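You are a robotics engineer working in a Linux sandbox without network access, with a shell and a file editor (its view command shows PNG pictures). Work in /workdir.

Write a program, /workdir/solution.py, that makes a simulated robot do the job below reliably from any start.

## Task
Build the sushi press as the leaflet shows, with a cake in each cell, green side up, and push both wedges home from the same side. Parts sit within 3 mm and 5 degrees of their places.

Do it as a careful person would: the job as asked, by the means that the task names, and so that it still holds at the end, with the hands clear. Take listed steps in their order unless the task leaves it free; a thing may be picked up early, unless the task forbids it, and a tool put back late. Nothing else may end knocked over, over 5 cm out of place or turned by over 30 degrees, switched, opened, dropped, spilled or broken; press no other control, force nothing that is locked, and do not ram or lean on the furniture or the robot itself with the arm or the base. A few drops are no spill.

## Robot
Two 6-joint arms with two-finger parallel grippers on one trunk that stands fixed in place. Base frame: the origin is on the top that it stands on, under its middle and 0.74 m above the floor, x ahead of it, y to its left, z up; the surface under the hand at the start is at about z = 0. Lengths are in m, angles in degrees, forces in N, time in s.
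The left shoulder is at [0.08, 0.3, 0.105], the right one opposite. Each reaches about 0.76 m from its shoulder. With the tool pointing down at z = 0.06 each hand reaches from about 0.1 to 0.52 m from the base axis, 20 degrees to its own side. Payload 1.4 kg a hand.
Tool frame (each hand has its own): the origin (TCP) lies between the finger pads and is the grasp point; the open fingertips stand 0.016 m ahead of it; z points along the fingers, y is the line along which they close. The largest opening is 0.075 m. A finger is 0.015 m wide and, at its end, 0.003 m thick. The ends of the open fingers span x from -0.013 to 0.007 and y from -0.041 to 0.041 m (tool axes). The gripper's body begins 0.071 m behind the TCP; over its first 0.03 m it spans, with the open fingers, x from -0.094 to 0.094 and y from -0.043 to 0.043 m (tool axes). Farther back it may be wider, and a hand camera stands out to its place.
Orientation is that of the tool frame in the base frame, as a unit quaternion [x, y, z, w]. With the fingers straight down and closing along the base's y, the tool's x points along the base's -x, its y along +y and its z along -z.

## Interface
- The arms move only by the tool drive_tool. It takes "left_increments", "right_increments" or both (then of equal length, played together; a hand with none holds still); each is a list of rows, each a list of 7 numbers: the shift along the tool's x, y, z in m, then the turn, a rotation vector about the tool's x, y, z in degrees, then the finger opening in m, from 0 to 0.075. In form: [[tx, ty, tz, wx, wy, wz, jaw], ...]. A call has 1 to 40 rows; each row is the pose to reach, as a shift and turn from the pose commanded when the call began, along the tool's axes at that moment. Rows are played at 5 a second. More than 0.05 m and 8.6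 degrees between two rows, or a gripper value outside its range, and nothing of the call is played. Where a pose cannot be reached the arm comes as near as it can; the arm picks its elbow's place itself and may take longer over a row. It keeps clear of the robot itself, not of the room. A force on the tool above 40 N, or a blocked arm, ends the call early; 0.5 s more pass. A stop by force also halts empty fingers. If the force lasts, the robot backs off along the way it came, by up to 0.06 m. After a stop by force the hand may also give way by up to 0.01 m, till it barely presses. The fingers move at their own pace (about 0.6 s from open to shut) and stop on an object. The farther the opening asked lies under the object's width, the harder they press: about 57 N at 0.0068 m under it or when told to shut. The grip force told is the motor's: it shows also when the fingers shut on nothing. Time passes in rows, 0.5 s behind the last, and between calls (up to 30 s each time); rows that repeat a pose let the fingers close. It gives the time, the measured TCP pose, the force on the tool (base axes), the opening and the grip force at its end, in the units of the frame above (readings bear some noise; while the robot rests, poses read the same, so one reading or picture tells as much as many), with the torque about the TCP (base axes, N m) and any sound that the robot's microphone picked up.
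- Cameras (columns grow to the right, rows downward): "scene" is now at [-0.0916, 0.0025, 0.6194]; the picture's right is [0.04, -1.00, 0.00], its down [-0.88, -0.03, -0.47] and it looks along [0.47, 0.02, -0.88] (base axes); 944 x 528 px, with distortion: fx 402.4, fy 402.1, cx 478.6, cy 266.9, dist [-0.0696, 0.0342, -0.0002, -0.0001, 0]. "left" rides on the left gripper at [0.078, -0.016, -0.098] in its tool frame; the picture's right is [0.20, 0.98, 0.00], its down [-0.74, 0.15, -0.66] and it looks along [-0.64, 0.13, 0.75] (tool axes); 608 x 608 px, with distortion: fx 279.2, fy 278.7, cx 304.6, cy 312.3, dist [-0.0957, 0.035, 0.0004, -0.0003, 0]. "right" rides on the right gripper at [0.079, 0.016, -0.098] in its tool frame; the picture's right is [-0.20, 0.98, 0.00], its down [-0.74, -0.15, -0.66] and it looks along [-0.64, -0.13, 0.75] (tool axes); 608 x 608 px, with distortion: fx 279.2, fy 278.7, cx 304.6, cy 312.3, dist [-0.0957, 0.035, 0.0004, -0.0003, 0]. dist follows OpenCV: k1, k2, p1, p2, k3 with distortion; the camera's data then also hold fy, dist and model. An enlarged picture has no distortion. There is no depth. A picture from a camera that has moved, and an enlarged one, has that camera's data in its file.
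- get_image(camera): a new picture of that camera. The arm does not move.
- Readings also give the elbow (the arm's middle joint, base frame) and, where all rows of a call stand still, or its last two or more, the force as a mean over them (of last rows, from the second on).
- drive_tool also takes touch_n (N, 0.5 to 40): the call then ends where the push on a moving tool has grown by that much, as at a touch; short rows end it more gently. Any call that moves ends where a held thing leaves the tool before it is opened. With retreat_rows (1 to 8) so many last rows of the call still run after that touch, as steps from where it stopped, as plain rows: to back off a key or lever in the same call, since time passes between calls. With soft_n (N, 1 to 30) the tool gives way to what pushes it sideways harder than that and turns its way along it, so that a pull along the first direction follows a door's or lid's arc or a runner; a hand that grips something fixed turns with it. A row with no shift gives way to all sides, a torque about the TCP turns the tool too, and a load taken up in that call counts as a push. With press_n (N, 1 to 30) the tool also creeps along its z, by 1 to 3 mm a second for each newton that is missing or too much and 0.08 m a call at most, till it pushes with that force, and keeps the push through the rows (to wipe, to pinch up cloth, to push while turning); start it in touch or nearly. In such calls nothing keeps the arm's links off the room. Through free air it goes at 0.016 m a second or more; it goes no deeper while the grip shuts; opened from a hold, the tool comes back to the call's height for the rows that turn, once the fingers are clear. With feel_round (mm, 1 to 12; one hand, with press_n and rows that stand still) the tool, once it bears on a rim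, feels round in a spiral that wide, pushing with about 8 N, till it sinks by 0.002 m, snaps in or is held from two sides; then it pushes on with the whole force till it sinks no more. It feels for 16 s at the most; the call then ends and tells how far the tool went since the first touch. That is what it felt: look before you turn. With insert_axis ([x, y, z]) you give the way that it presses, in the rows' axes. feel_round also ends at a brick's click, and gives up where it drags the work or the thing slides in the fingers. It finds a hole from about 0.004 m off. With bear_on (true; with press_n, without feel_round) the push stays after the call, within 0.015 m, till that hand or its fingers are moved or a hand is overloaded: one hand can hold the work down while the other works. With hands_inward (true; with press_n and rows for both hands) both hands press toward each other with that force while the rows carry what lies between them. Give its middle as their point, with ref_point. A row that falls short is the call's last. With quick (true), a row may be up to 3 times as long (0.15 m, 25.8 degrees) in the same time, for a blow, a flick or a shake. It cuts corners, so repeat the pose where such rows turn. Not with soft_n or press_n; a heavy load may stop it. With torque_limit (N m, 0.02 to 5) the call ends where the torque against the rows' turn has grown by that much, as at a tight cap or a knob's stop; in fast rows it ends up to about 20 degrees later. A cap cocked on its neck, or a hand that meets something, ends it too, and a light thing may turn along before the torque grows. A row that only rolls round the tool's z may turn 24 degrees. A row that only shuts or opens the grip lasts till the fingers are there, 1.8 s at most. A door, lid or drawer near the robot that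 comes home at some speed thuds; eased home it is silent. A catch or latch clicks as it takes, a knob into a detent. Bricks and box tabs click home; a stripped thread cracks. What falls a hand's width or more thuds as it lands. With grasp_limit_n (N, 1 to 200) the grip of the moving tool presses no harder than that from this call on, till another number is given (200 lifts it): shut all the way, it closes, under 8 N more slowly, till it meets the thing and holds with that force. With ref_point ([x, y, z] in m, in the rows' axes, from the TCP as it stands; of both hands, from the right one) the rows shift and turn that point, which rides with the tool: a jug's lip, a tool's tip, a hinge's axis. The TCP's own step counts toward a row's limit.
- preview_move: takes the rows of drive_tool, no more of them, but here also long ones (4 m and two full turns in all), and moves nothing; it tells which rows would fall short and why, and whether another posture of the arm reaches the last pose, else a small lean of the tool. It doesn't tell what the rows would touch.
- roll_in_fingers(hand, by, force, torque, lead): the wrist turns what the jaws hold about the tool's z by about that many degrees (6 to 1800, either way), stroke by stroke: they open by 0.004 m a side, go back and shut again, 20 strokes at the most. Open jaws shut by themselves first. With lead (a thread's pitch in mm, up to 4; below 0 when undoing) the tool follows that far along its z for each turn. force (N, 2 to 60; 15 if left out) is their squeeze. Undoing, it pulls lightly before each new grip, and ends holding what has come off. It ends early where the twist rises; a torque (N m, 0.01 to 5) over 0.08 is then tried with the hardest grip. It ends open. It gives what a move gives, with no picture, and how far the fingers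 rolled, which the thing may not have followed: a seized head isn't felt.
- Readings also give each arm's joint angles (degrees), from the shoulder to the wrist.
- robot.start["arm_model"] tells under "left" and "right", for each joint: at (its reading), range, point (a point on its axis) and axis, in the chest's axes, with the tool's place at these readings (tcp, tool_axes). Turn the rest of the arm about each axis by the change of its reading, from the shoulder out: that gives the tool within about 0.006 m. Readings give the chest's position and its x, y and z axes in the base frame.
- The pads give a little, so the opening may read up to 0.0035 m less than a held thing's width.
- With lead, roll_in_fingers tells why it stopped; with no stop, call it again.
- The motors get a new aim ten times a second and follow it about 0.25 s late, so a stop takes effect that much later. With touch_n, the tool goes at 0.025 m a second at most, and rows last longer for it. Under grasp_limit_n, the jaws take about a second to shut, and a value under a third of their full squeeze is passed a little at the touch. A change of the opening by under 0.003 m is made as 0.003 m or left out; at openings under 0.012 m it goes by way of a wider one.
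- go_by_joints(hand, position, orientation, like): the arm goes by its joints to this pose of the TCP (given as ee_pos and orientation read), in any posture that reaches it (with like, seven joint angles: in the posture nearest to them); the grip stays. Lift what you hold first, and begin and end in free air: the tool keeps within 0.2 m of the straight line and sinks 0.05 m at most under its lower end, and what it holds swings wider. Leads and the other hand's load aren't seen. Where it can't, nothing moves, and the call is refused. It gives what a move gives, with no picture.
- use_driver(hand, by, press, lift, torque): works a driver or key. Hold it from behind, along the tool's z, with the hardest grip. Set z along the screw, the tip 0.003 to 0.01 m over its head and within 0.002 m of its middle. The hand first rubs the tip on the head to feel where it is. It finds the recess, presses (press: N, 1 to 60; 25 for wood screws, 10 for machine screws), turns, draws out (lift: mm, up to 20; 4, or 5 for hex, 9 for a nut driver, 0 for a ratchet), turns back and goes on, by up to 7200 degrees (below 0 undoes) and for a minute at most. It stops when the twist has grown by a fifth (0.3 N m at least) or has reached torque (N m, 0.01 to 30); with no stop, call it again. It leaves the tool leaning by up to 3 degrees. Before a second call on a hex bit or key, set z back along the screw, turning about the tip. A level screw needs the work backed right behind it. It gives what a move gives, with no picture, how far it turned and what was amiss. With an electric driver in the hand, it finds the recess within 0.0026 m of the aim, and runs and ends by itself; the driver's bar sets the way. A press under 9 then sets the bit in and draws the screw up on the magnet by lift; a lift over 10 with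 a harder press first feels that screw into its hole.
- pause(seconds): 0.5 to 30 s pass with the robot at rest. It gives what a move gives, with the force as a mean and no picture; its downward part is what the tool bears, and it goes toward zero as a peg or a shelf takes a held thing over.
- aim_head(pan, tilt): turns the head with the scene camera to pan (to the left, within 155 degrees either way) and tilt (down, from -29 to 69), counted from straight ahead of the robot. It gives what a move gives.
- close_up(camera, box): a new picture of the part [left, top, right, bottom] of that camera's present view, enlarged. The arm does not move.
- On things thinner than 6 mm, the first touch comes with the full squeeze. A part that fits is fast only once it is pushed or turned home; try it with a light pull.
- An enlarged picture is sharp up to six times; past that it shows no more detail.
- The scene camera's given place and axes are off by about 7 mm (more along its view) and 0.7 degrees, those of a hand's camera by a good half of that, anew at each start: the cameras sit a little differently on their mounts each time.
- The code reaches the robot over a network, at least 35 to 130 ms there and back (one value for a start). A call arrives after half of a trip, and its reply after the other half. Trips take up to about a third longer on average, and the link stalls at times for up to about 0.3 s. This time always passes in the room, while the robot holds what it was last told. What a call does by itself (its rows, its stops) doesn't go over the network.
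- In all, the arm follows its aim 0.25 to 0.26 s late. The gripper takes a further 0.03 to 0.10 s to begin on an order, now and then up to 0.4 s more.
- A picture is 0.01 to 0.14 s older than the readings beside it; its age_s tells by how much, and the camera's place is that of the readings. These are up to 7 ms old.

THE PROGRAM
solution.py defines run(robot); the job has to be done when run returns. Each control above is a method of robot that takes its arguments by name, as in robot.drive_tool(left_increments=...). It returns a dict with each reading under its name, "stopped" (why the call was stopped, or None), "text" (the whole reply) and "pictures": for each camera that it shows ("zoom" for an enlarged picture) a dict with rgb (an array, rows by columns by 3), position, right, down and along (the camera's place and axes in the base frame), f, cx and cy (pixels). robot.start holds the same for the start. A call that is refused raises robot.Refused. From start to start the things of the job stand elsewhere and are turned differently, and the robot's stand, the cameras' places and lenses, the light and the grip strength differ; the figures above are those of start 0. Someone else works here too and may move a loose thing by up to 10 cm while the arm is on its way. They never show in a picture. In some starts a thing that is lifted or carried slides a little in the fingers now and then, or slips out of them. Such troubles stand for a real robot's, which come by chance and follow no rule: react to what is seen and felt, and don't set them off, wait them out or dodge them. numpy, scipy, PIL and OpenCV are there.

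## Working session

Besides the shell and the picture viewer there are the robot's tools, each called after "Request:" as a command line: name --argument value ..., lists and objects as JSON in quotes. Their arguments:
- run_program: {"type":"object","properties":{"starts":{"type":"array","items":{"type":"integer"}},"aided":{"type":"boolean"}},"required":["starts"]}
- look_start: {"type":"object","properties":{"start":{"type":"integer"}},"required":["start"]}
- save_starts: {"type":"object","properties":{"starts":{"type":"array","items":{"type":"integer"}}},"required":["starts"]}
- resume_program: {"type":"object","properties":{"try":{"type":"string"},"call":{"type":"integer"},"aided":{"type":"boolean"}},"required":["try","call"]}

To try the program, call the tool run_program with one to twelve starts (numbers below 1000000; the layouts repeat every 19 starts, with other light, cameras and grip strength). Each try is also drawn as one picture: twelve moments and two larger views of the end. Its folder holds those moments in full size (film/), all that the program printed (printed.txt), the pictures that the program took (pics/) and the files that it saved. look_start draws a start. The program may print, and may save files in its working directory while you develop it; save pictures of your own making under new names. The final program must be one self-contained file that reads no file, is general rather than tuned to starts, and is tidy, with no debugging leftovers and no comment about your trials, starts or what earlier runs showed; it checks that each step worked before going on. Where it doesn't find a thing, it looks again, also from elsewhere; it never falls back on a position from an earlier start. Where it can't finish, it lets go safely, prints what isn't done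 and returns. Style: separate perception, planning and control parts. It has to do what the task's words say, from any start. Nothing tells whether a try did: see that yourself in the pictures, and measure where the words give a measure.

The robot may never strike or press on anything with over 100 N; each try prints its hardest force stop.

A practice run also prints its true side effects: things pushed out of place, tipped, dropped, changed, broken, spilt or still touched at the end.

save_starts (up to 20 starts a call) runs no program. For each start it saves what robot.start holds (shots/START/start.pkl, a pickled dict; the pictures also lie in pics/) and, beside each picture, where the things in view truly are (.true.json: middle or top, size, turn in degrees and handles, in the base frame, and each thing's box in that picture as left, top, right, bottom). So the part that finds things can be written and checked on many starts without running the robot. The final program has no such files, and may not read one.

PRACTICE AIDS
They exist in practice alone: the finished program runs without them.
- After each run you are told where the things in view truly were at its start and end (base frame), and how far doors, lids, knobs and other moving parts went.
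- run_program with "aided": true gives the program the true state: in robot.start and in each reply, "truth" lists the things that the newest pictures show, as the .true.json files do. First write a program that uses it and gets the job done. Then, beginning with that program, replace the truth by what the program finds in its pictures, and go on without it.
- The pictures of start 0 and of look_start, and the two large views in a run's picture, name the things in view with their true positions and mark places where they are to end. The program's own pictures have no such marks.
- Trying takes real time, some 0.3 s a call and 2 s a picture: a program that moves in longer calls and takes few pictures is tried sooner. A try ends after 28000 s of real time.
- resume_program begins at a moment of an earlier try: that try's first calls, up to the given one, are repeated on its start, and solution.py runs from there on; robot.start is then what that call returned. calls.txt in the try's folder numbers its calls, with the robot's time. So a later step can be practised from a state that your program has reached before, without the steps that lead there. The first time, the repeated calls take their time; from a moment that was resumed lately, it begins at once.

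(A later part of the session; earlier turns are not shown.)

View /workdir/dev/m0.png

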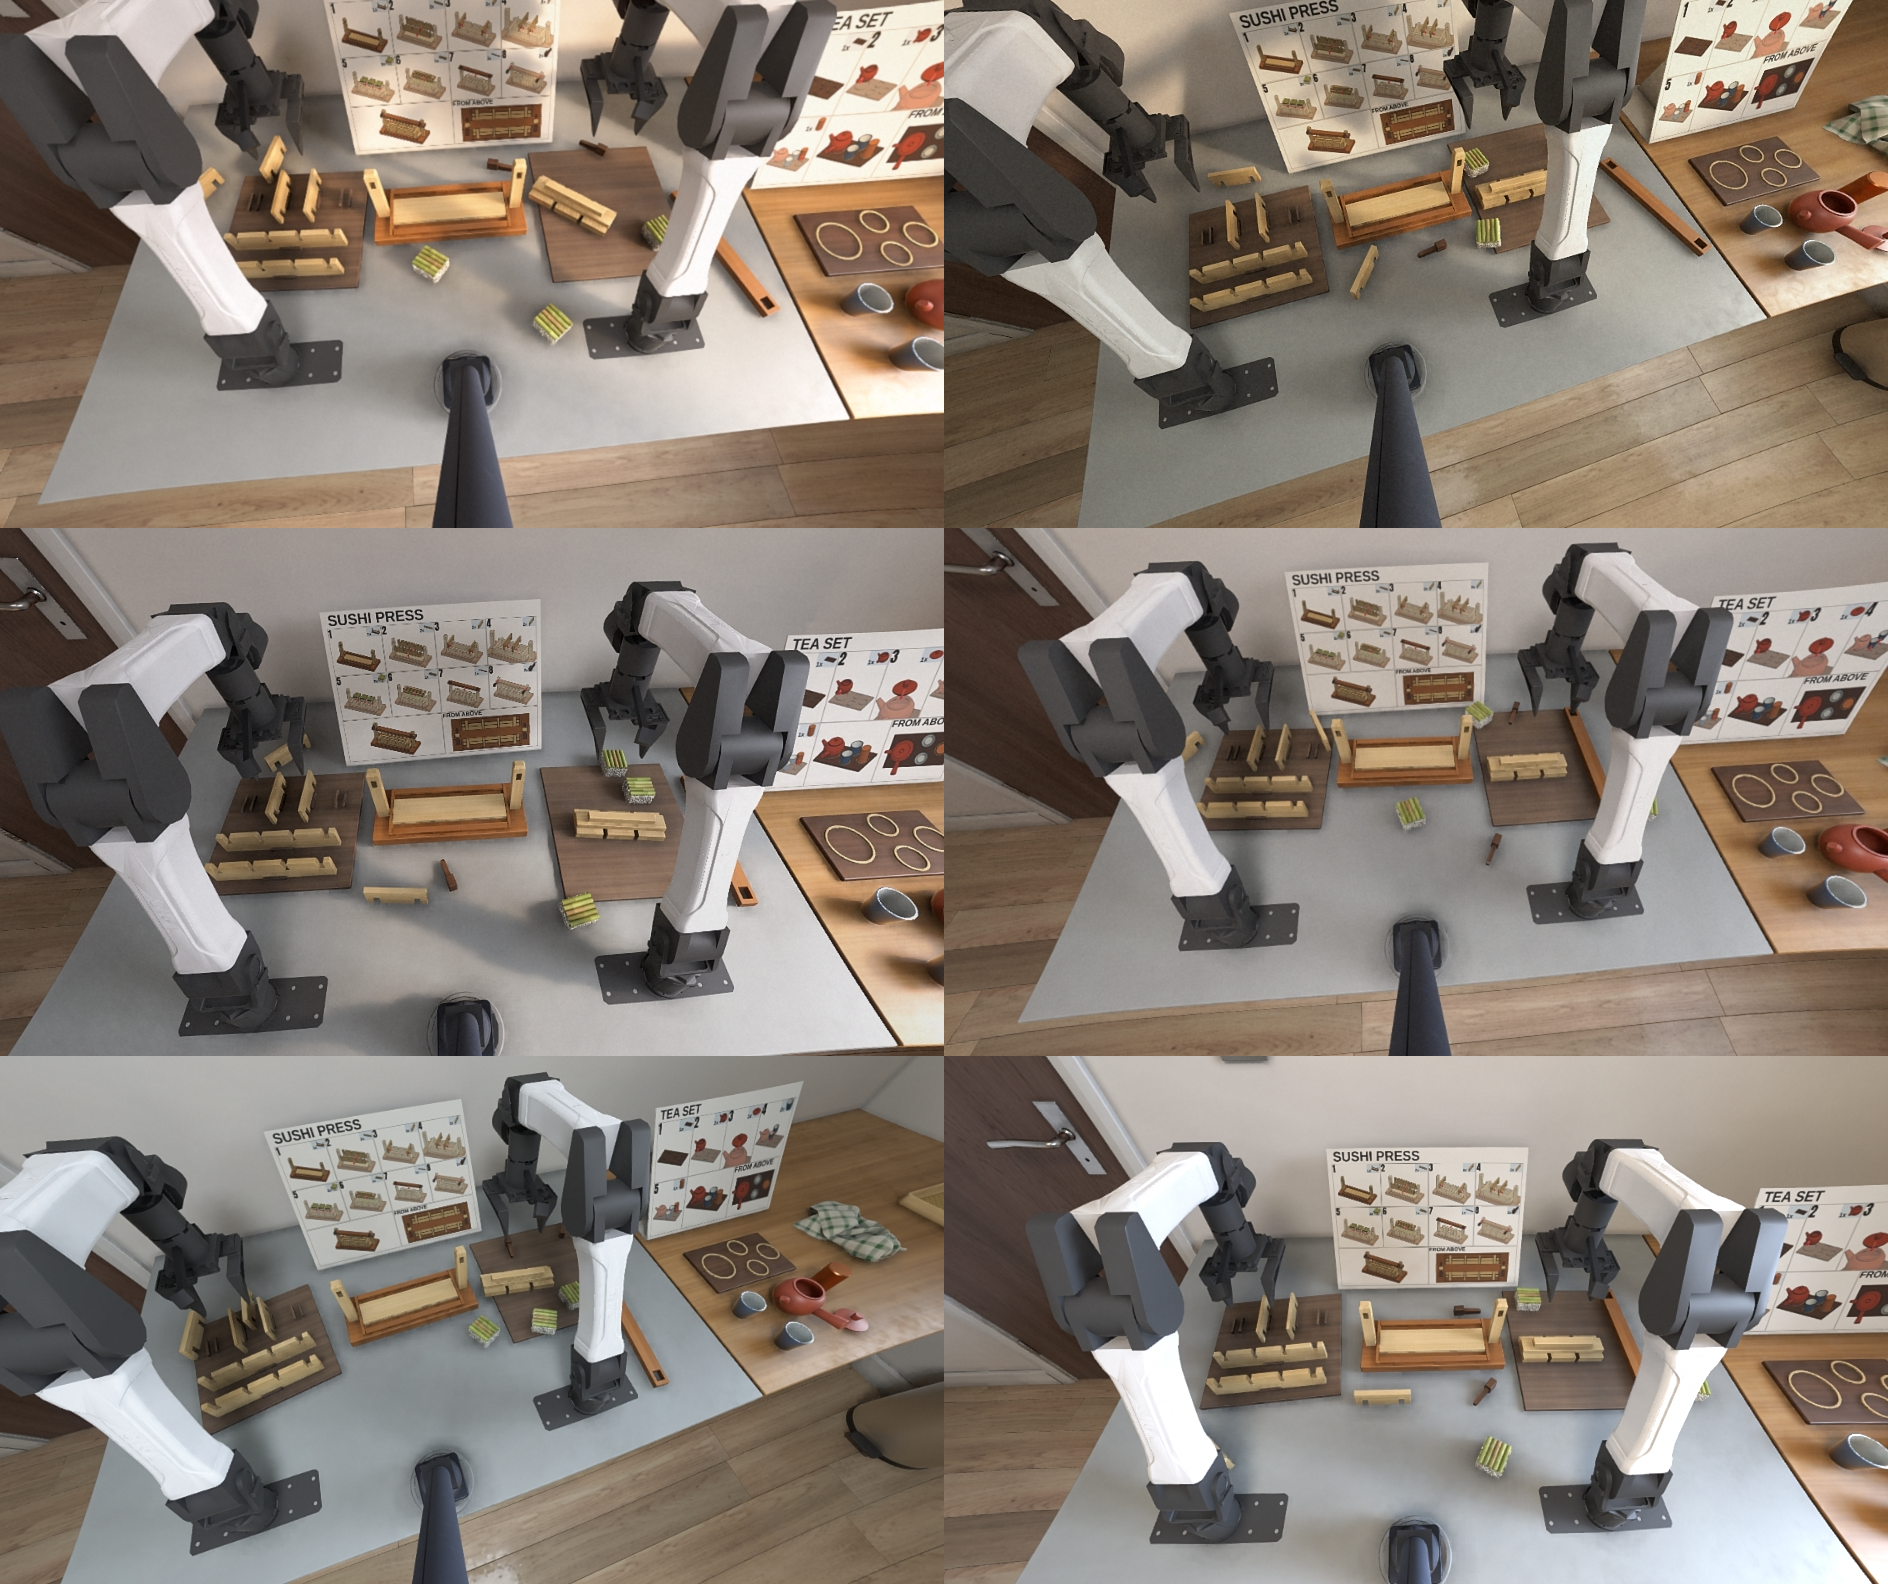

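View /workdir/dev/m1.png

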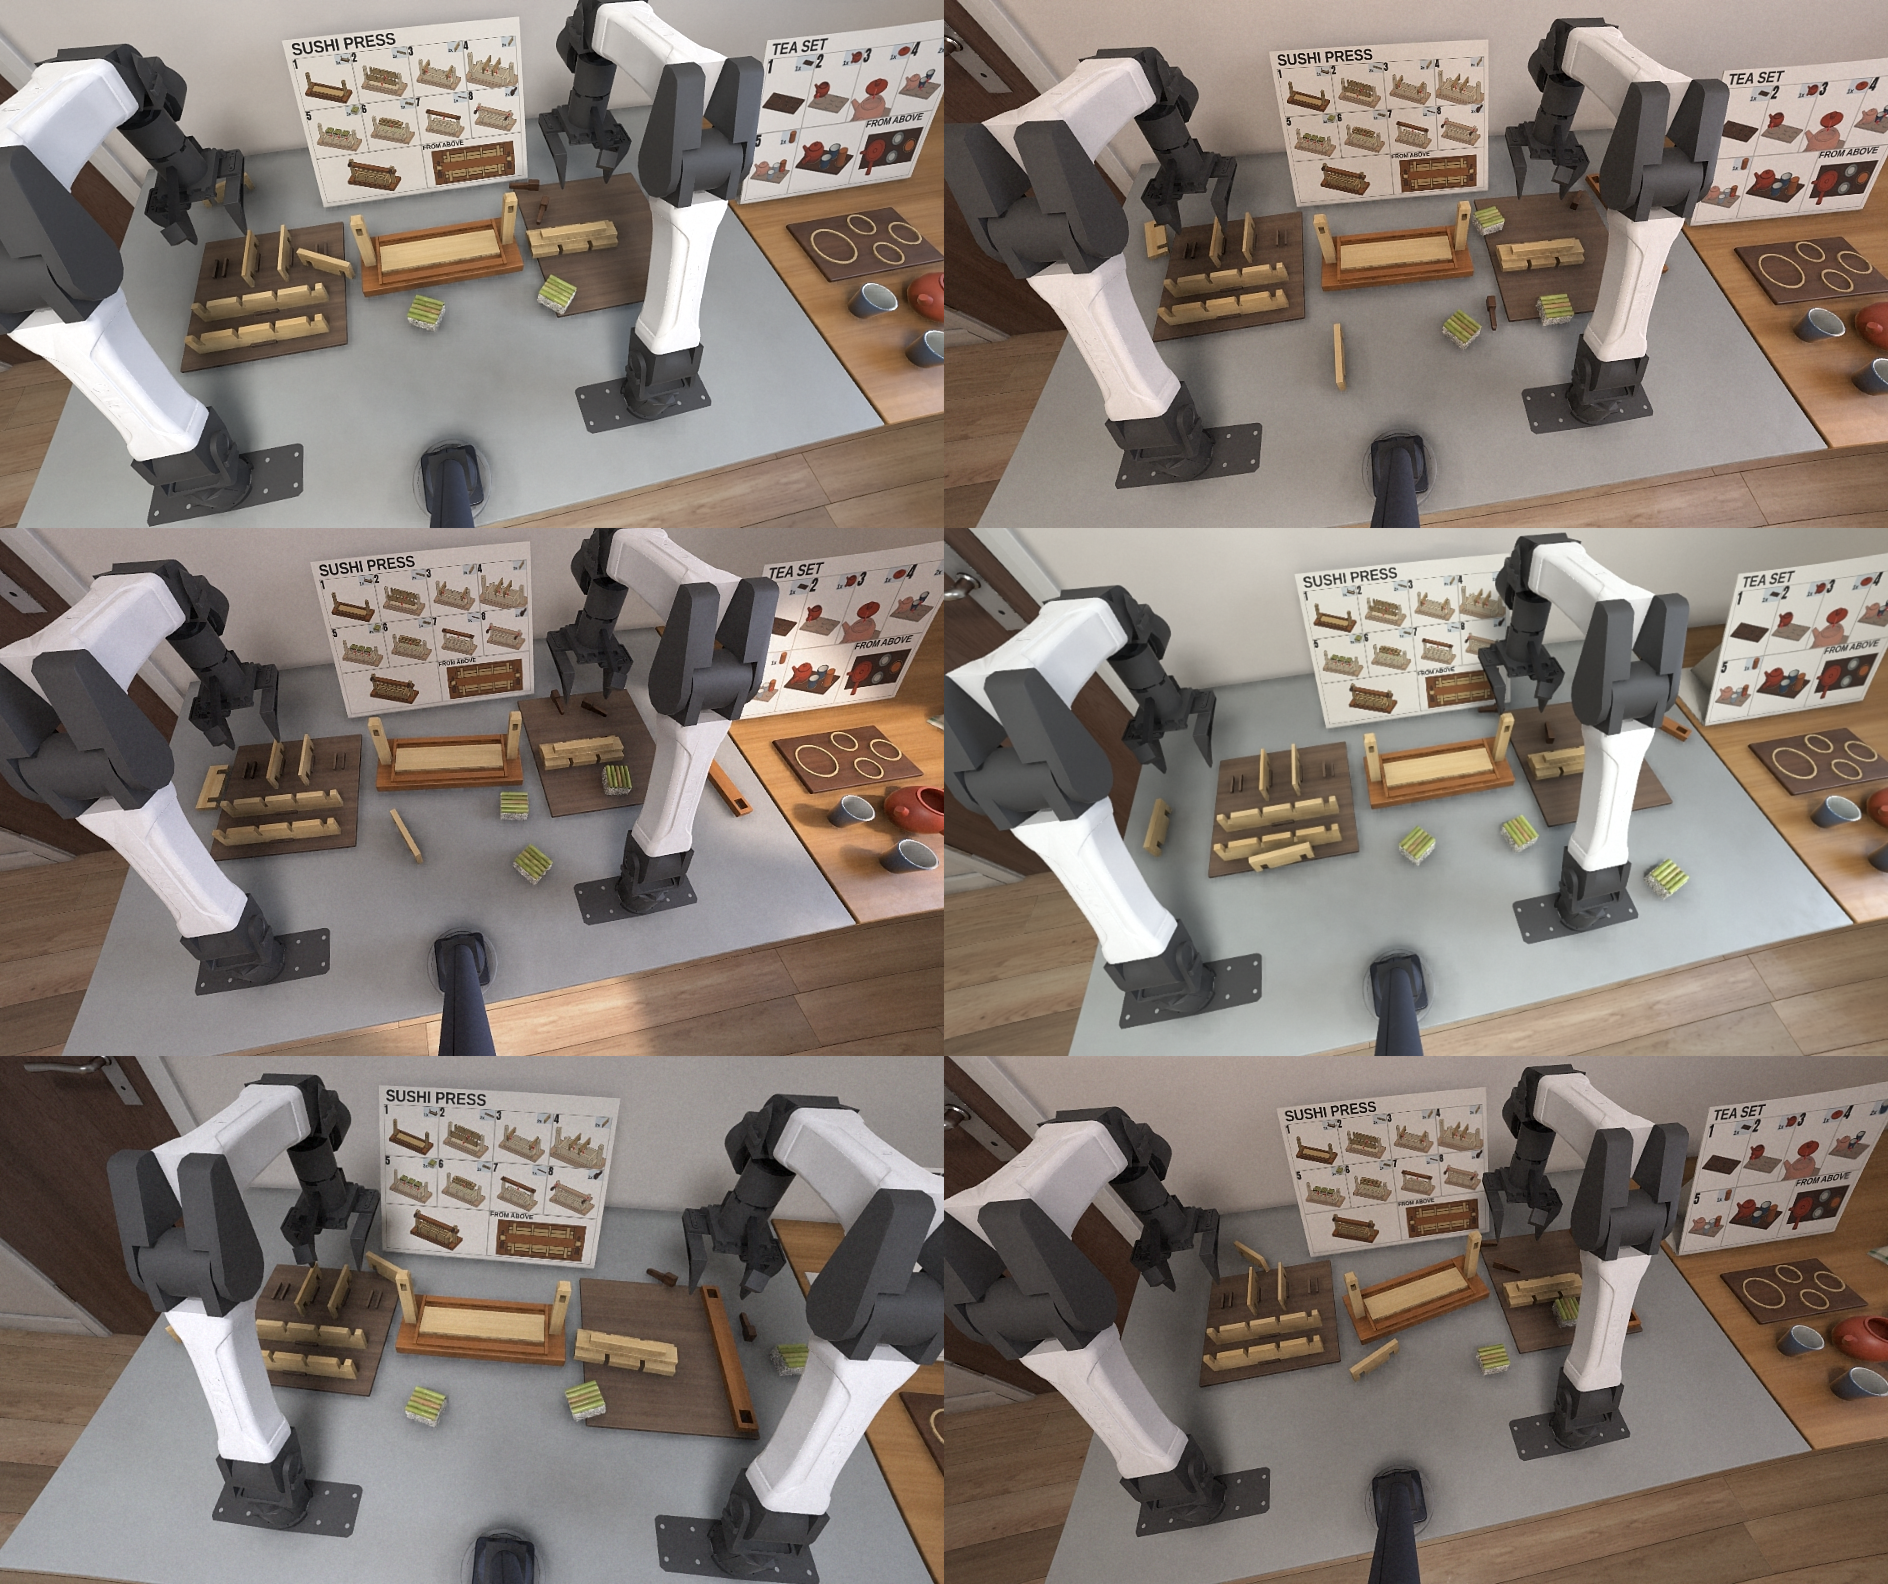

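View /workdir/dev/m2.png

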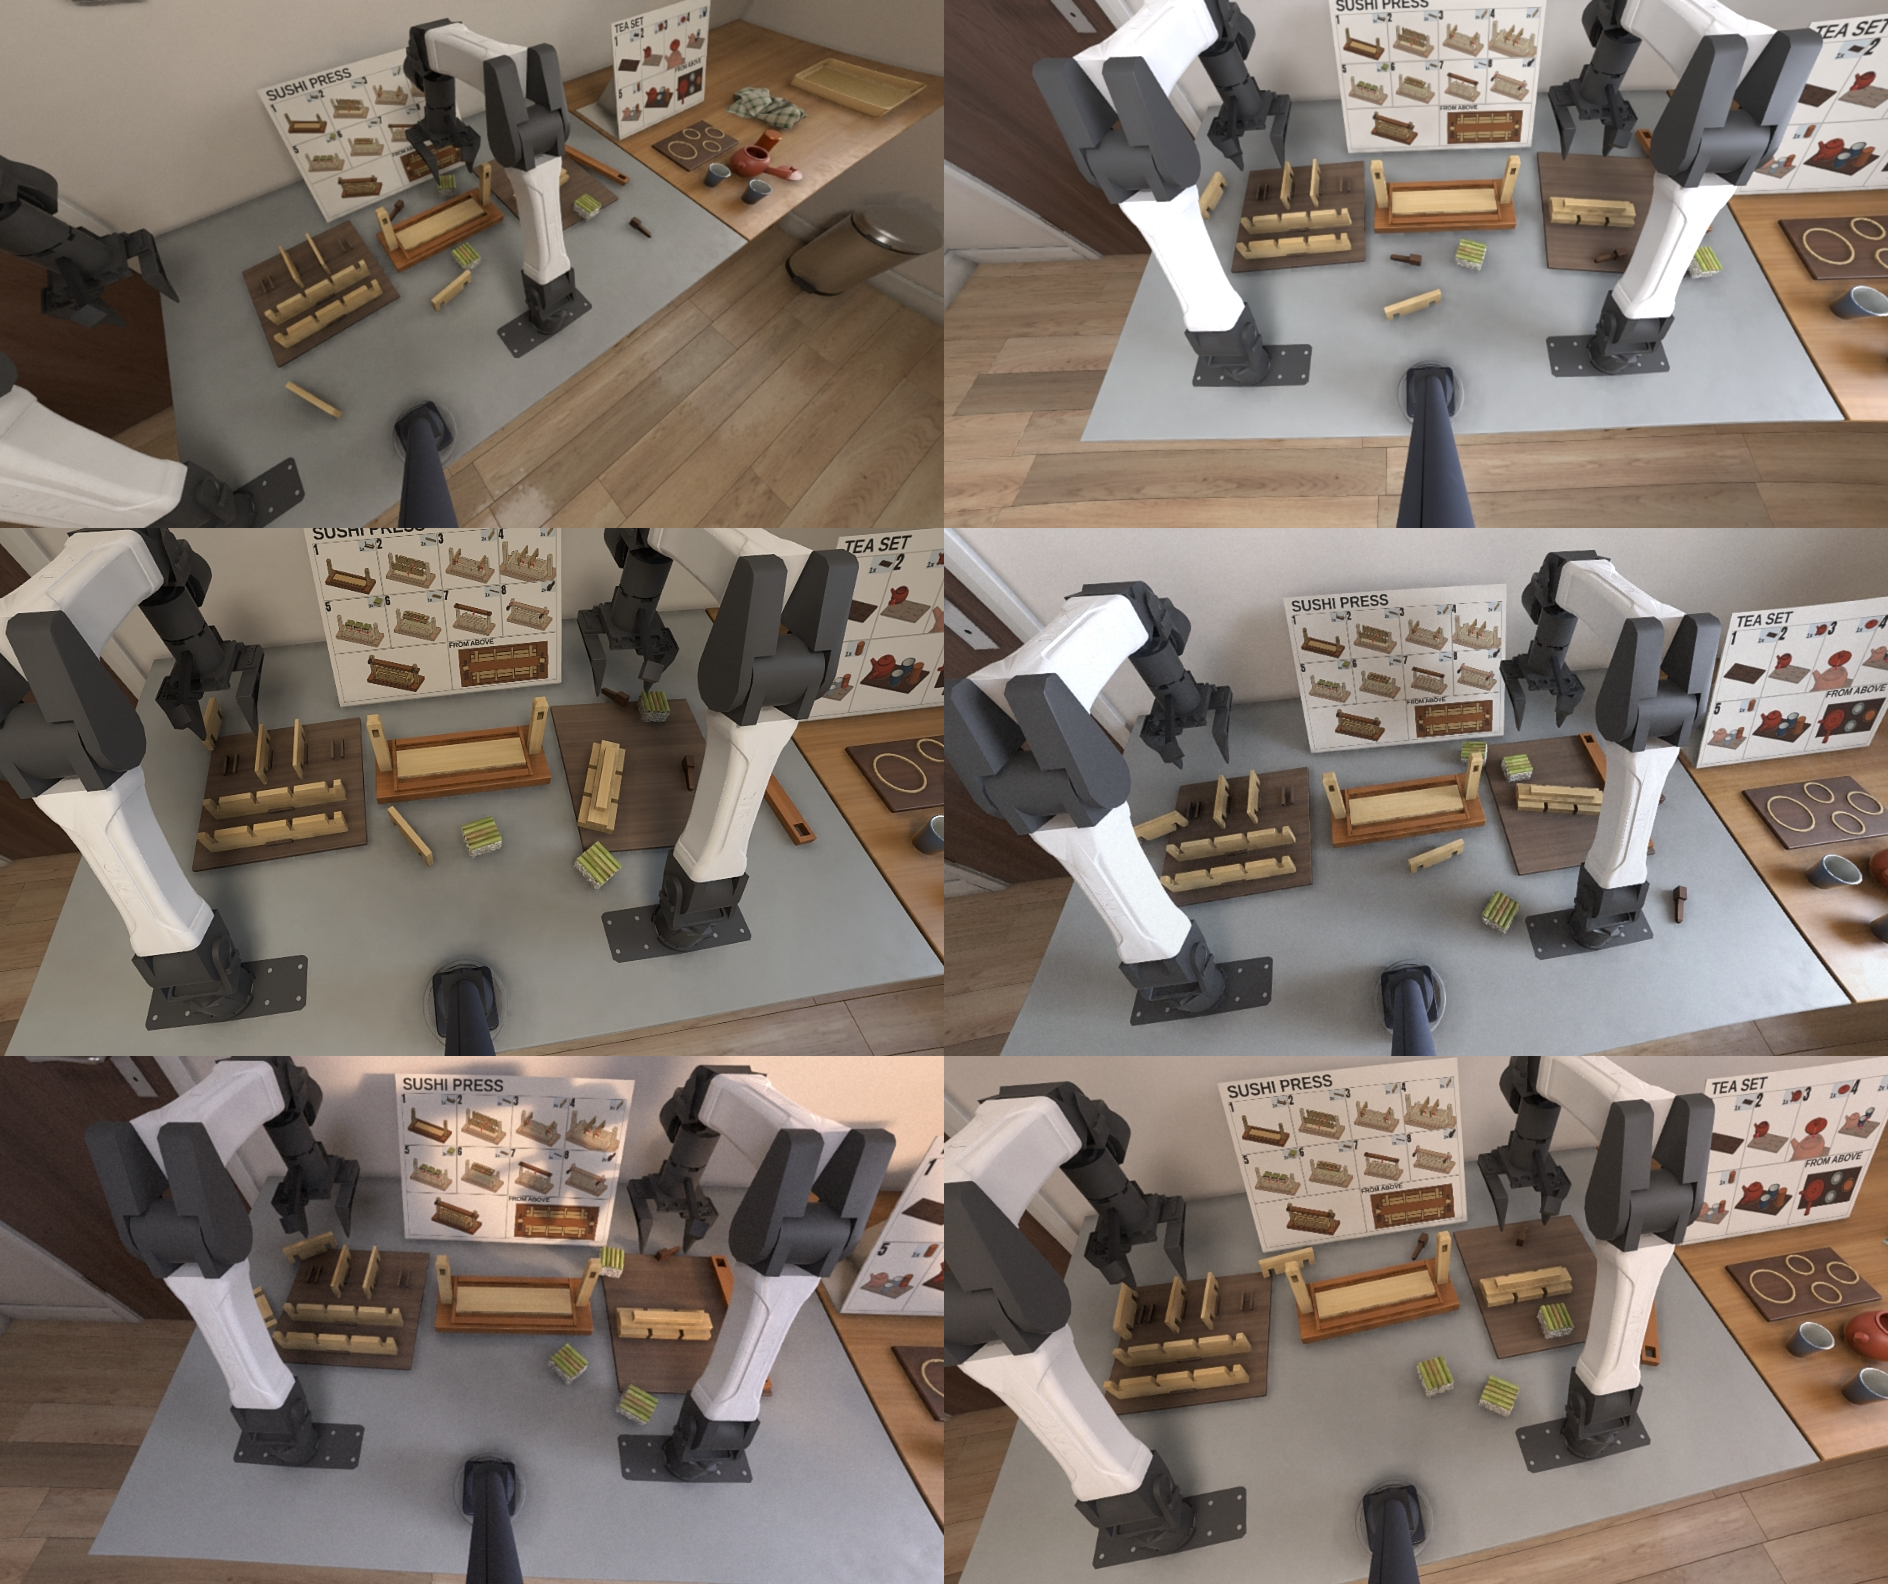

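```bash
cd /workdir; cat > solution.py <<'E'
import numpy as np, time, os
def run(robot):
    print(os.getcwd(), [a for a in dir(robot) if not a.startswith('_')])
    t=time.time()
    r=robot.close_up(camera='scene', box=[320,70,545,240])
    print(r['text'], {k:(v if k!='rgb' else v.shape) for k,v in r['pictures']['zoom'].items()}, time.time()-t)
    for box in ([325,95,435,150],[430,90,545,145],[330,140,440,195],[435,135,545,190],[340,180,545,235],
                [360,225,540,325],[200,235,370,365],[560,265,680,325],[350,345,440,385],[425,320,475,370],[550,355,610,410],[700,310,770,385]):
        t=time.time()
        r=robot.close_up(camera='scene', box=box)
        print({k:(v if k!='rgb' else v.shape) for k,v in r['pictures']['zoom'].items()}, time.time()-t, r.get('time_s'))
    print(r.keys())
    print(r.get('truth'))
E
```

```text
(no output)
```

Request:
run_program --starts '[3]' --aided true

```text
start 3: the program ran to its end; ended at 2 s after 13 calls; force stops 0; side effects: none; picture: runs/002_start3/film.png
truly, at the start (base frame, m): sushi press base middle [0.375, 0.01, 0.07], turned -90.0 degrees; long mould wall middle [0.265, 0.312, 0.03], turned -90.0 degrees; thick end wall middle [0.554, 0.351, 0.019], turned 136.0 degrees; thin divider middle [0.423, 0.342, 0.027], turned 0.0 degrees; long mould wall middle [0.323, 0.312, 0.03], turned -90.0 degrees; thick end wall middle [0.209, 0.101, 0.019], turned 85.0 degrees; thin divider middle [0.423, 0.282, 0.027], turned 0.0 degrees; knotweed sushi cake middle [0.161, -0.188, 0.02], turned 12.0 degrees; knotweed sushi cake middle [0.47, -0.332, 0.023], turned 85.0 degrees; knotweed sushi cake middle [0.396, -0.361, 0.023], turned -4.0 degrees; pressing lid middle [0.321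, -0.3, 0.027], turned -97.0 degrees; cross bar middle [0.293, -0.482, 0.007], turned 179.0 degrees; wedge middle [0.249, 0.018, 0.01], turned -72.0 degrees; sushi mould board middle [0.365, 0.312, 0.008], turned -90.0 degrees; sushi cake board middle [0.33, -0.308, 0.004], turned -91.0 degrees; sushi press leaflet middle [0.624, 0.02, 0.133], turned -87.0 degrees
truly, at the end (base frame, m): sushi press base middle [0.375, 0.01, 0.07], turned -90.0 degrees; long mould wall middle [0.265, 0.312, 0.03], turned -90.0 degrees; thick end wall middle [0.554, 0.351, 0.019], turned 136.0 degrees; thin divider middle [0.423, 0.342, 0.027], turned 0.0 degrees; long mould wall middle [0.323, 0.312, 0.03], turned -90.0 degrees; thick end wall middle [0.209, 0.101, 0.019], turned 85.0 degrees; thin divider middle [0.423, 0.282, 0.027], turned 0.0 degrees; knotweed sushi cake middle [0.161, -0.188, 0.02], turned 12.0 degrees; knotweed sushi cake middle [0.47, -0.332, 0.023], turned 85.0 degrees; knotweed sushi cake middle [0.396, -0.361, 0.023], turned -4.0 degrees; pressing lid middle [0.321, -0.3, 0.027], turned -97.0 degrees; cross bar middle [0.293, -0.482, 0.007], turned 179.0 degrees; wedge middle [0.249, 0.018, 0.01], turned -72.0 degrees; sushi mould board middle [0.365, 0.312, 0.008], turned -90.0 degrees; sushi cake board middle [0.33, -0.308, 0.004], turned -91.0 degrees; sushi press leaflet middle [0.624, 0.02, 0.133], turned -87.0 degrees
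722.9, 'cx': -1293.3, 'cy': -295.2, 'age_s': 0.045, 'rgb': (523, 944, 3)} 0.9404106140136719 None
dict_keys(['stopped', 'text', '6.71 times; it has an f, cx and cy of its own', 'truth', 'pictures'])
[{'name': 'sushi press base', 'centre': [0.375, 0.01, 0.07], 'size': [0.28, 0.116, 0.14], 'yaw': -90.0, 'tilt': 0, 'foot_top_z': [0.0, 0.14]}, {'name': 'long mould wall', 'centre': [0.265, 0.312, 0.03], 'size': [0.206, 0.01, 0.044], 'yaw': -90.0, 'tilt': 0, 'foot_top_z': [0.008, 0.052]}, {'name': 'thick end wall', 'centre': [0.554, 0.351, 0.019], 'size': [0.1, 0.01, 0.038], 'yaw': 136.0, 'tilt': 0, 'foot_top_z': [0.0, 0.038]}, {'name': 'thin divider', 'centre': [0.423, 0.342, 0.027], 'size': [0.1, 0.006, 0.038], 'yaw': 0.0, 'tilt': 0, 'foot_top_z': [0.008, 0.046]}, {'name': 'long mould wall', 'centre': [0.323, 0.312, 0.03], 'size': [0.206, 0.01, 0.044], 'yaw': -90.0, 'tilt': 0, 'foot_top_z': [0.008, 0.052]}, {'name': 'thick end wall', 'centre': [0.209, 0.101, 0.019], 'size': [0.1, 0.01, 0.038], 'yaw': 85.0, 'tilt': 0, 'foot_top_z': [0.0, 0.038]}, {'name': 'thin divider', 'centre': [0.423, 0.282, 0.027], 'size': [0.1, 0.006, 0.038], 'yaw': 0.0, 'tilt': 0, 'foot_top_z': [0.008, 0.046]}, {'name': 'knotweed sushi cake', 'centre': [0.161, -0.188, 0.02], 'size': [0.045, 0.05, 0.03], 'yaw': 12.0, 'tilt': 10, 'foot_top_z': [0.0, 0.039]}, {'name': 'knotweed sushi cake', 'centre': [0.47, -0.332, 0.023], 'size': [0.045, 0.05, 0.03], 'yaw': 85.0, 'tilt': 0, 'foot_top_z': [0.008, 0.038]}, {'name': 'knotweed sushi cake', 'centre': [0.396, -0.361, 0.023], 'size': [0.045, 0.05, 0.03], 'yaw': -4.0, 'tilt': 0, 'foot_top_z': [0.008, 0.038]}, {'name': 'pressing lid', 'centre': [0.321, -0.3, 0.027], 'size': [0.162, 0.054, 0.038], 'yaw': -97.0, 'tilt': 0, 'foot_top_z': [0.008, 0.046]}, {'name': 'cross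 bar', 'centre': [0.293, -0.482, 0.007], 'size': [0.282, 0.03, 0.014], 'yaw': 179.0, 'tilt': 0, 'foot_top_z': [0.0, 0.014]}, {'name': 'wedge', 'centre': [0.249, 0.018, 0.01], 'size': [0.014, 0.06, 0.02], 'yaw': -72.0, 'tilt': 0, 'foot_top_z': [0.0, 0.02]}, {'name': 'sushi mould board', 'centre': [0.365, 0.312, 0.008], 'size': [0.26, 0.26, 0.016], 'yaw': -90.0, 'tilt': 0, 'foot_top_z': [0.0, 0.016]}, {'name': 'sushi cake board', 'centre': [0.33, -0.308, 0.004], 'size': [0.26, 0.3, 0.008], 'yaw': -91.0, 'tilt': 0, 'foot_top_z': [0.0, 0.008]}, {'name': 'sushi press leaflet', 'centre': [0.624, 0.02, 0.133], 'size': [0.42, 0.193, 0.265], 'yaw': -87.0, 'tilt': 0, 'foot_top_z': [0.0, 0.265]}]
```

```bash
cd /workdir; ls -R runs/002_start3; cat runs/002_start3/printed.txt | cut -c1-400 | head; cat runs/002_start3/calls.txt
```

```text
runs/002_start3:
calls.txt
film
film.png
pics
printed.txt
solution.py

runs/002_start3/film:
00_0s.png
01_0s.png
02_0s.png
03_0s.png
04_0s.png
05_0s.png
06_2s.png
07_2s.png
08_2s.png
09_2s.png
10_2s.png
11_2s.png

runs/002_start3/pics:
000_left.json
000_left.png
000_right.json
000_right.png
000_scene.json
000_scene.png
001_zoom.json
001_zoom.png
002_zoom.json
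002_zoom.png
003_zoom.json
003_zoom.png
004_zoom.json
004_zoom.png
005_zoom.json
005_zoom.png
006_zoom.json
006_zoom.png
007_zoom.json
007_zoom.png
008_zoom.json
008_zoom.png
009_zoom.json
009_zoom.png
010_zoom.json
010_zoom.png
011_zoom.json
011_zoom.png
012_zoom.json
012_zoom.png
013_zoom.json
013_zoom.png
/workdir/runs/002_start3 ['Refused', 'start']
3.00 times; it has an f, cx and cy of its own {'position': array([-0.079 , -0.0067,  0.6336]), 'right': array([-0.0828, -0.9966,  0.    ]), 'down': array([-0.7735,  0.0643, -0.6306]), 'along': array([ 0.6284, -0.0522, -0.7761]), 'f': 1216.7, 'cx': 613.9, 'cy': 603.7, 'age_s': 0.024, 'rgb': (523, 944, 3)} 0.8877153396606445
{'position': array([-0.079 , -0.0067,  0.6336]), 'right': array([-0.0828, -0.9966,  0.    ]), 'down': array([-0.7735,  0.0643, -0.6306]), 'along': array([ 0.6284, -0.0522, -0.7761]), 'f': 3399.5, 'cx': 1311.5, 'cy': 1488.3, 'age_s': 0.054, 'rgb': (523, 944, 3)} 0.7457618713378906 None
{'position': array([-0.079 , -0.0067,  0.6336]), 'right': array([-0.0828, -0.9966,  0.    ]), 'down': array([-0.7735,  0.0643, -0.6306]), 'along': array([ 0.6284, -0.0522, -0.7761]), 'f': 3288.3, 'cx': 398.8, 'cy': 1484.9, 'age_s': 0.027, 'rgb': (523, 944, 3)} 0.7353873252868652 None
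{'position': array([-0.079 , -0.0067,  0.6336]), 'right': array([-0.0828, -0.9966,  0.    ]), 'down': array([-0.7735,  0.0643, -0.6306]), 'along': array([ 0.6284, -0.0522, -0.7761]), 'f': 3420.1, 'cx': 1270.2, 'cy': 1107.9, 'age_s': 0.023, 'rgb': (523, 944, 3)} 0.7848851680755615 None
{'position': array([-0.079 , -0.0067,  0.6336]), 'right': array([-0.0828, -0.9966,  0.    ]), 'down': array([-0.7735,  0.0643, -0.6306]), 'along': array([ 0.6284, -0.0522, -0.7761]), 'f': 3456.8, 'cx': 373.8, 'cy': 1156.3, 'age_s': 0.043, 'rgb': (523, 944, 3)} 0.7700309753417969 None
{'position': array([-0.079 , -0.0067,  0.6336]), 'right': array([-0.0828, -0.9966,  0.    ]), 'down': array([-0.7735,  0.0643, -0.6306]), 'along': array([ 0.6284, -0.0522, -0.7761]), 'f': 1853.8, 'cx': 639.3, 'cy': 534.9, 'age_s': 0.04, 'rgb': (523, 944, 3)} 0.8286905288696289 None
{'position': array([-0.079 , -0.0067,  0.6336]), 'right': array([-0.0828, -0.9966,  0.    ]), 'down': array([-0.7735,  0.0643, -0.6306]), 'along': array([ 0.6284, -0.0522, -0.7761]), 'f': 2106.9, 'cx': 621.9, 'cy': 219.0, 'age_s': 0.046, 'rgb': (523, 944, 3)} 0.9854660034179688 None
{'position': array([-0.079 , -0.0067,  0.6336]), 'right': array([-0.0828, -0.9966,  0.    ]), 'down': array([-0.7735,  0.0643, -0.6306]), 'along': array([ 0.6284, -0.0522, -0.7761]), 'f': 1587.5, 'cx': 1245.8, 'cy': 127.9, 'age_s': 0.052, 'rgb': (523, 944, 3)} 0.9764227867126465 None
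{'position': array([-0.079 , -0.0067,  0.6336]), 'right': array([-0.0828, -0.9966,  0.    ]), 'down': array([-0.7735,  0.0643, -0.6306]), 'along': array([ 0.6284, -0.0522, -0.7761]), 'f': 3109.6, 'cx': -625.3, 'cy': 42.3, 'age_s': 0.036, 'rgb': (523, 944, 3)} 0.9000906944274902 None
1 0.1 s close_up
2 0.2 s close_up
3 0.4 s close_up
4 0.5 s close_up
5 0.6 s close_up
6 0.8 s close_up
7 0.9 s close_up
8 1.0 s close_up
9 1.2 s close_up
10 1.3 s close_up
11 1.4 s close_up
12 1.6 s close_up
13 1.7 s close_up
```

View /workdir/runs/002_start3/pics/002_zoom.png

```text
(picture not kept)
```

View /workdir/runs/002_start3/pics/003_zoom.png

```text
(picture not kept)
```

View /workdir/runs/002_start3/pics/004_zoom.png

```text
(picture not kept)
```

View /workdir/runs/002_start3/pics/005_zoom.png

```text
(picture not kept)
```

View /workdir/runs/002_start3/pics/006_zoom.png

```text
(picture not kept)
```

View /workdir/runs/002_start3/pics/007_zoom.png

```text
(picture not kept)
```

View /workdir/runs/002_start3/pics/008_zoom.png

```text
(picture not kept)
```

View /workdir/runs/002_start3/pics/009_zoom.png

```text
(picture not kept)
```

```bash
cd /workdir; python3 - <<'E'
import cv2,numpy as np
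g=[cv2.imread(f'runs/002_start3/pics/0{i}_zoom.png') for i in (10,11,12,13)]
cv2.imwrite('dev/a.png',cv2.resize(np.vstack([np.hstack(g[:2]),np.hstack(g[2:])]),None,fx=.75,fy=.75,interpolation=cv2.INTER_AREA))
E
```

```text
(no output)
```

View /workdir/dev/a.png

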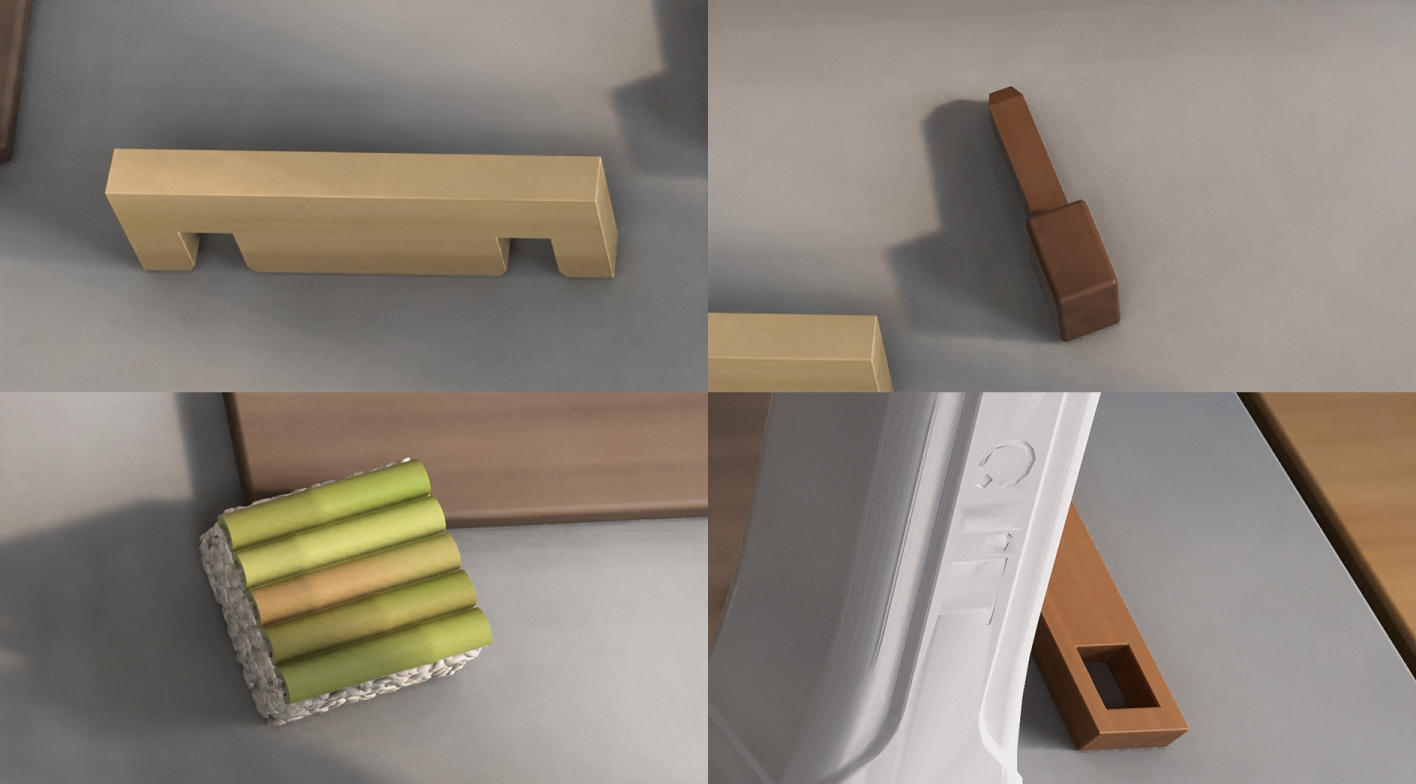

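Request:
look_start --start 10

```text
time_s: 0.0
left_ee_pos: [0.3993, 0.2977, 0.1187]
left_orientation: [-0.001, 1.0, -0.002, 0.003]
left_contact_force: [-0.7, -0.1, 0.1]
left_moment: [-0.03, -0.01, 0.0]
left_gripper_width: 0.0751
left_gripper_force: 0.0
left_joint angles: [0.2, 24.6, 0.0, 75.8, 79.2, 89.8, 0.3]
left_elbow: [0.1902, 0.299, 0.3451]
right_ee_pos: [0.3987, -0.2981, 0.1306]
right_orientation: [0.001, 1.0, 0.002, 0.002]
right_contact_force: [0.1, 0.3, -1.1]
right_moment: [0.01, -0.01, 0.01]
right_gripper_width: 0.0751
right_gripper_force: 0.2
right_joint angles: [0.2, 24.9, 0.0, 72.7, 82.2, 89.8, 0.3]
right_elbow: [0.1912, -0.299, 0.3438]
chest position: [-0.0, -0.0, 0.1051]
chest axes: [[1.0, 0.0, 0.0], [0.0, 1.0, 0.0], [0.0, 0.0, 1.0]]
head pan, tilt: [-11.1, 56.6]
pictures: runs/003_start10/pics/000_scene.png, runs/003_start10/pics/000_right.png, runs/003_start10/pics/000_left.png
```

View /workdir/runs/003_start10/pics/000_scene.png

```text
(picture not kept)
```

View /workdir/runs/002_start3/film.png

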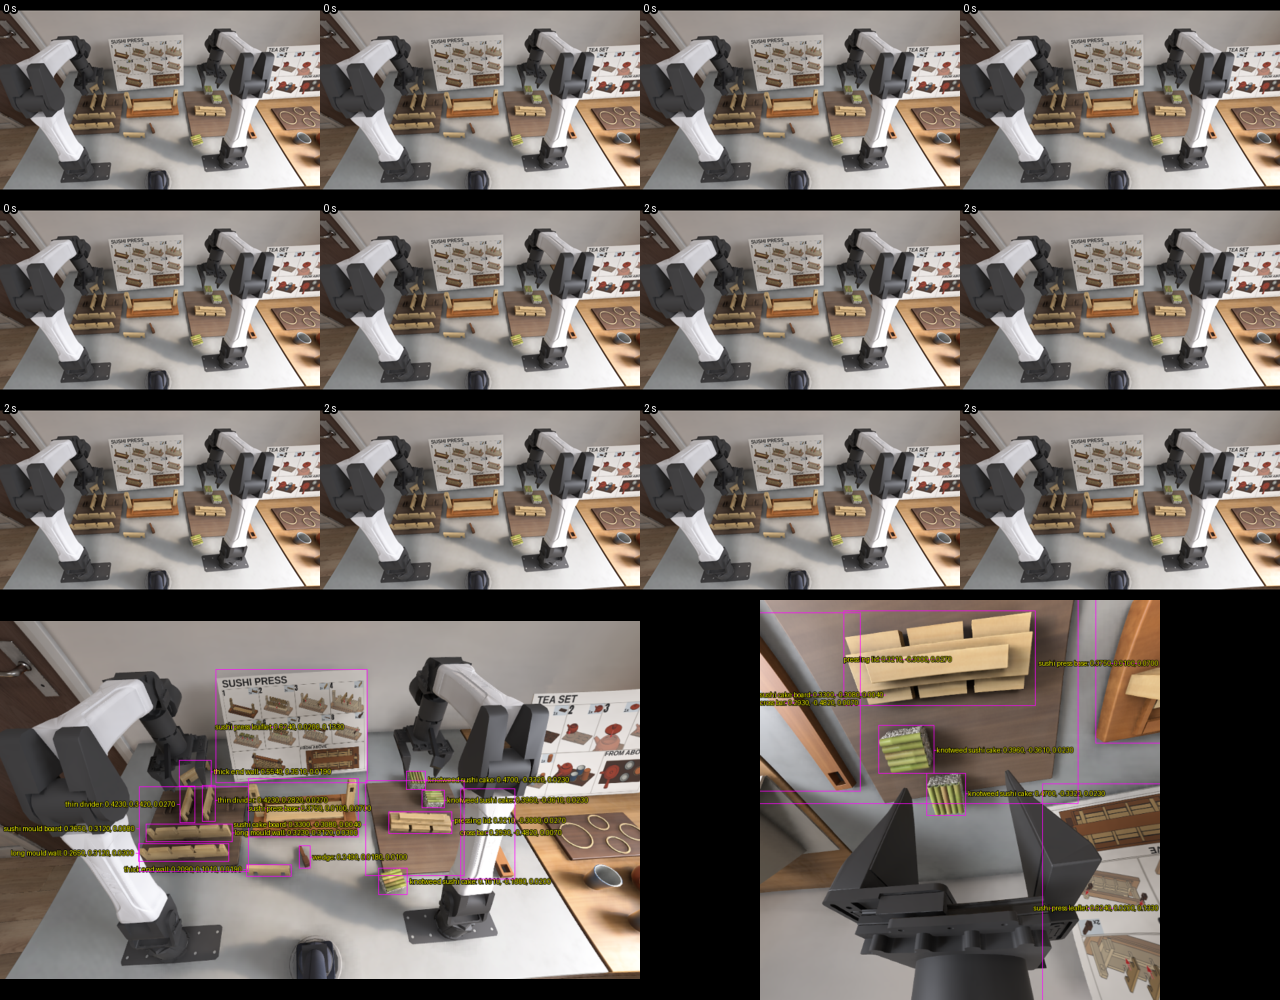

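```bash
cd /workdir; cat > solution.py <<'E'
import numpy as np, time, os
def run(robot):
    def show(tag,r,t):
        print('==',tag,'%.2fs'%(time.time()-t), 'pics',list(r.get('pictures',{}).keys()) if r.get('pictures') is not None else None,'stopped',r['stopped'])
        print(r['text'])
    t=time.time(); r=robot.preview_move(left_increments=[[0,0,0,0,0,0,0.075]]); show('prev',r,t)
    t=time.time(); r=robot.preview_move(left_increments=[[0,0,-0.1,0,0,0,0.075],[0,0,-0.2,0,0,0,0.075]]); show('prev',r,t)
    t=time.time(); r=robot.drive_tool(left_increments=[[0,0,0,0,0,0,0.075]]); show('still',r,t)
    t=time.time(); r=robot.drive_tool(left_increments=[[0.01*i,0,0,0,0,0,0.075] for i in range(1,6)]); show('x',r,t)
    t=time.time(); r=robot.drive_tool(left_increments=[[-0.01*i,0,0,0,0,0,0.075] for i in range(1,6)]); show('-x',r,t)
    t=time.time(); r=robot.pause(seconds=2); show('pause',r,t)
    t=time.time(); r=robot.go_by_joints(hand='left',position=[0.3,0.2,0.13],orientation=[0,1,0,0]); show('gbj',r,t)
    t=time.time(); r=robot.drive_tool(left_increments=[[0,0,0,0,0,0,0.075]]*40); show('still40',r,t)
    t=time.time(); r=robot.get_image(camera='left'); show('img',r,t)
    t=time.time(); r=robot.close_up(camera='left',box=[200,150,400,350]); show('cu',r,t); print({k:(v if k!='rgb' else v.shape) for k,v in r['pictures']['zoom'].items()})
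    t=time.time(); r=robot.aim_head(pan=10,tilt=50); show('head',r,t)
E
```

```text
(no output)
```

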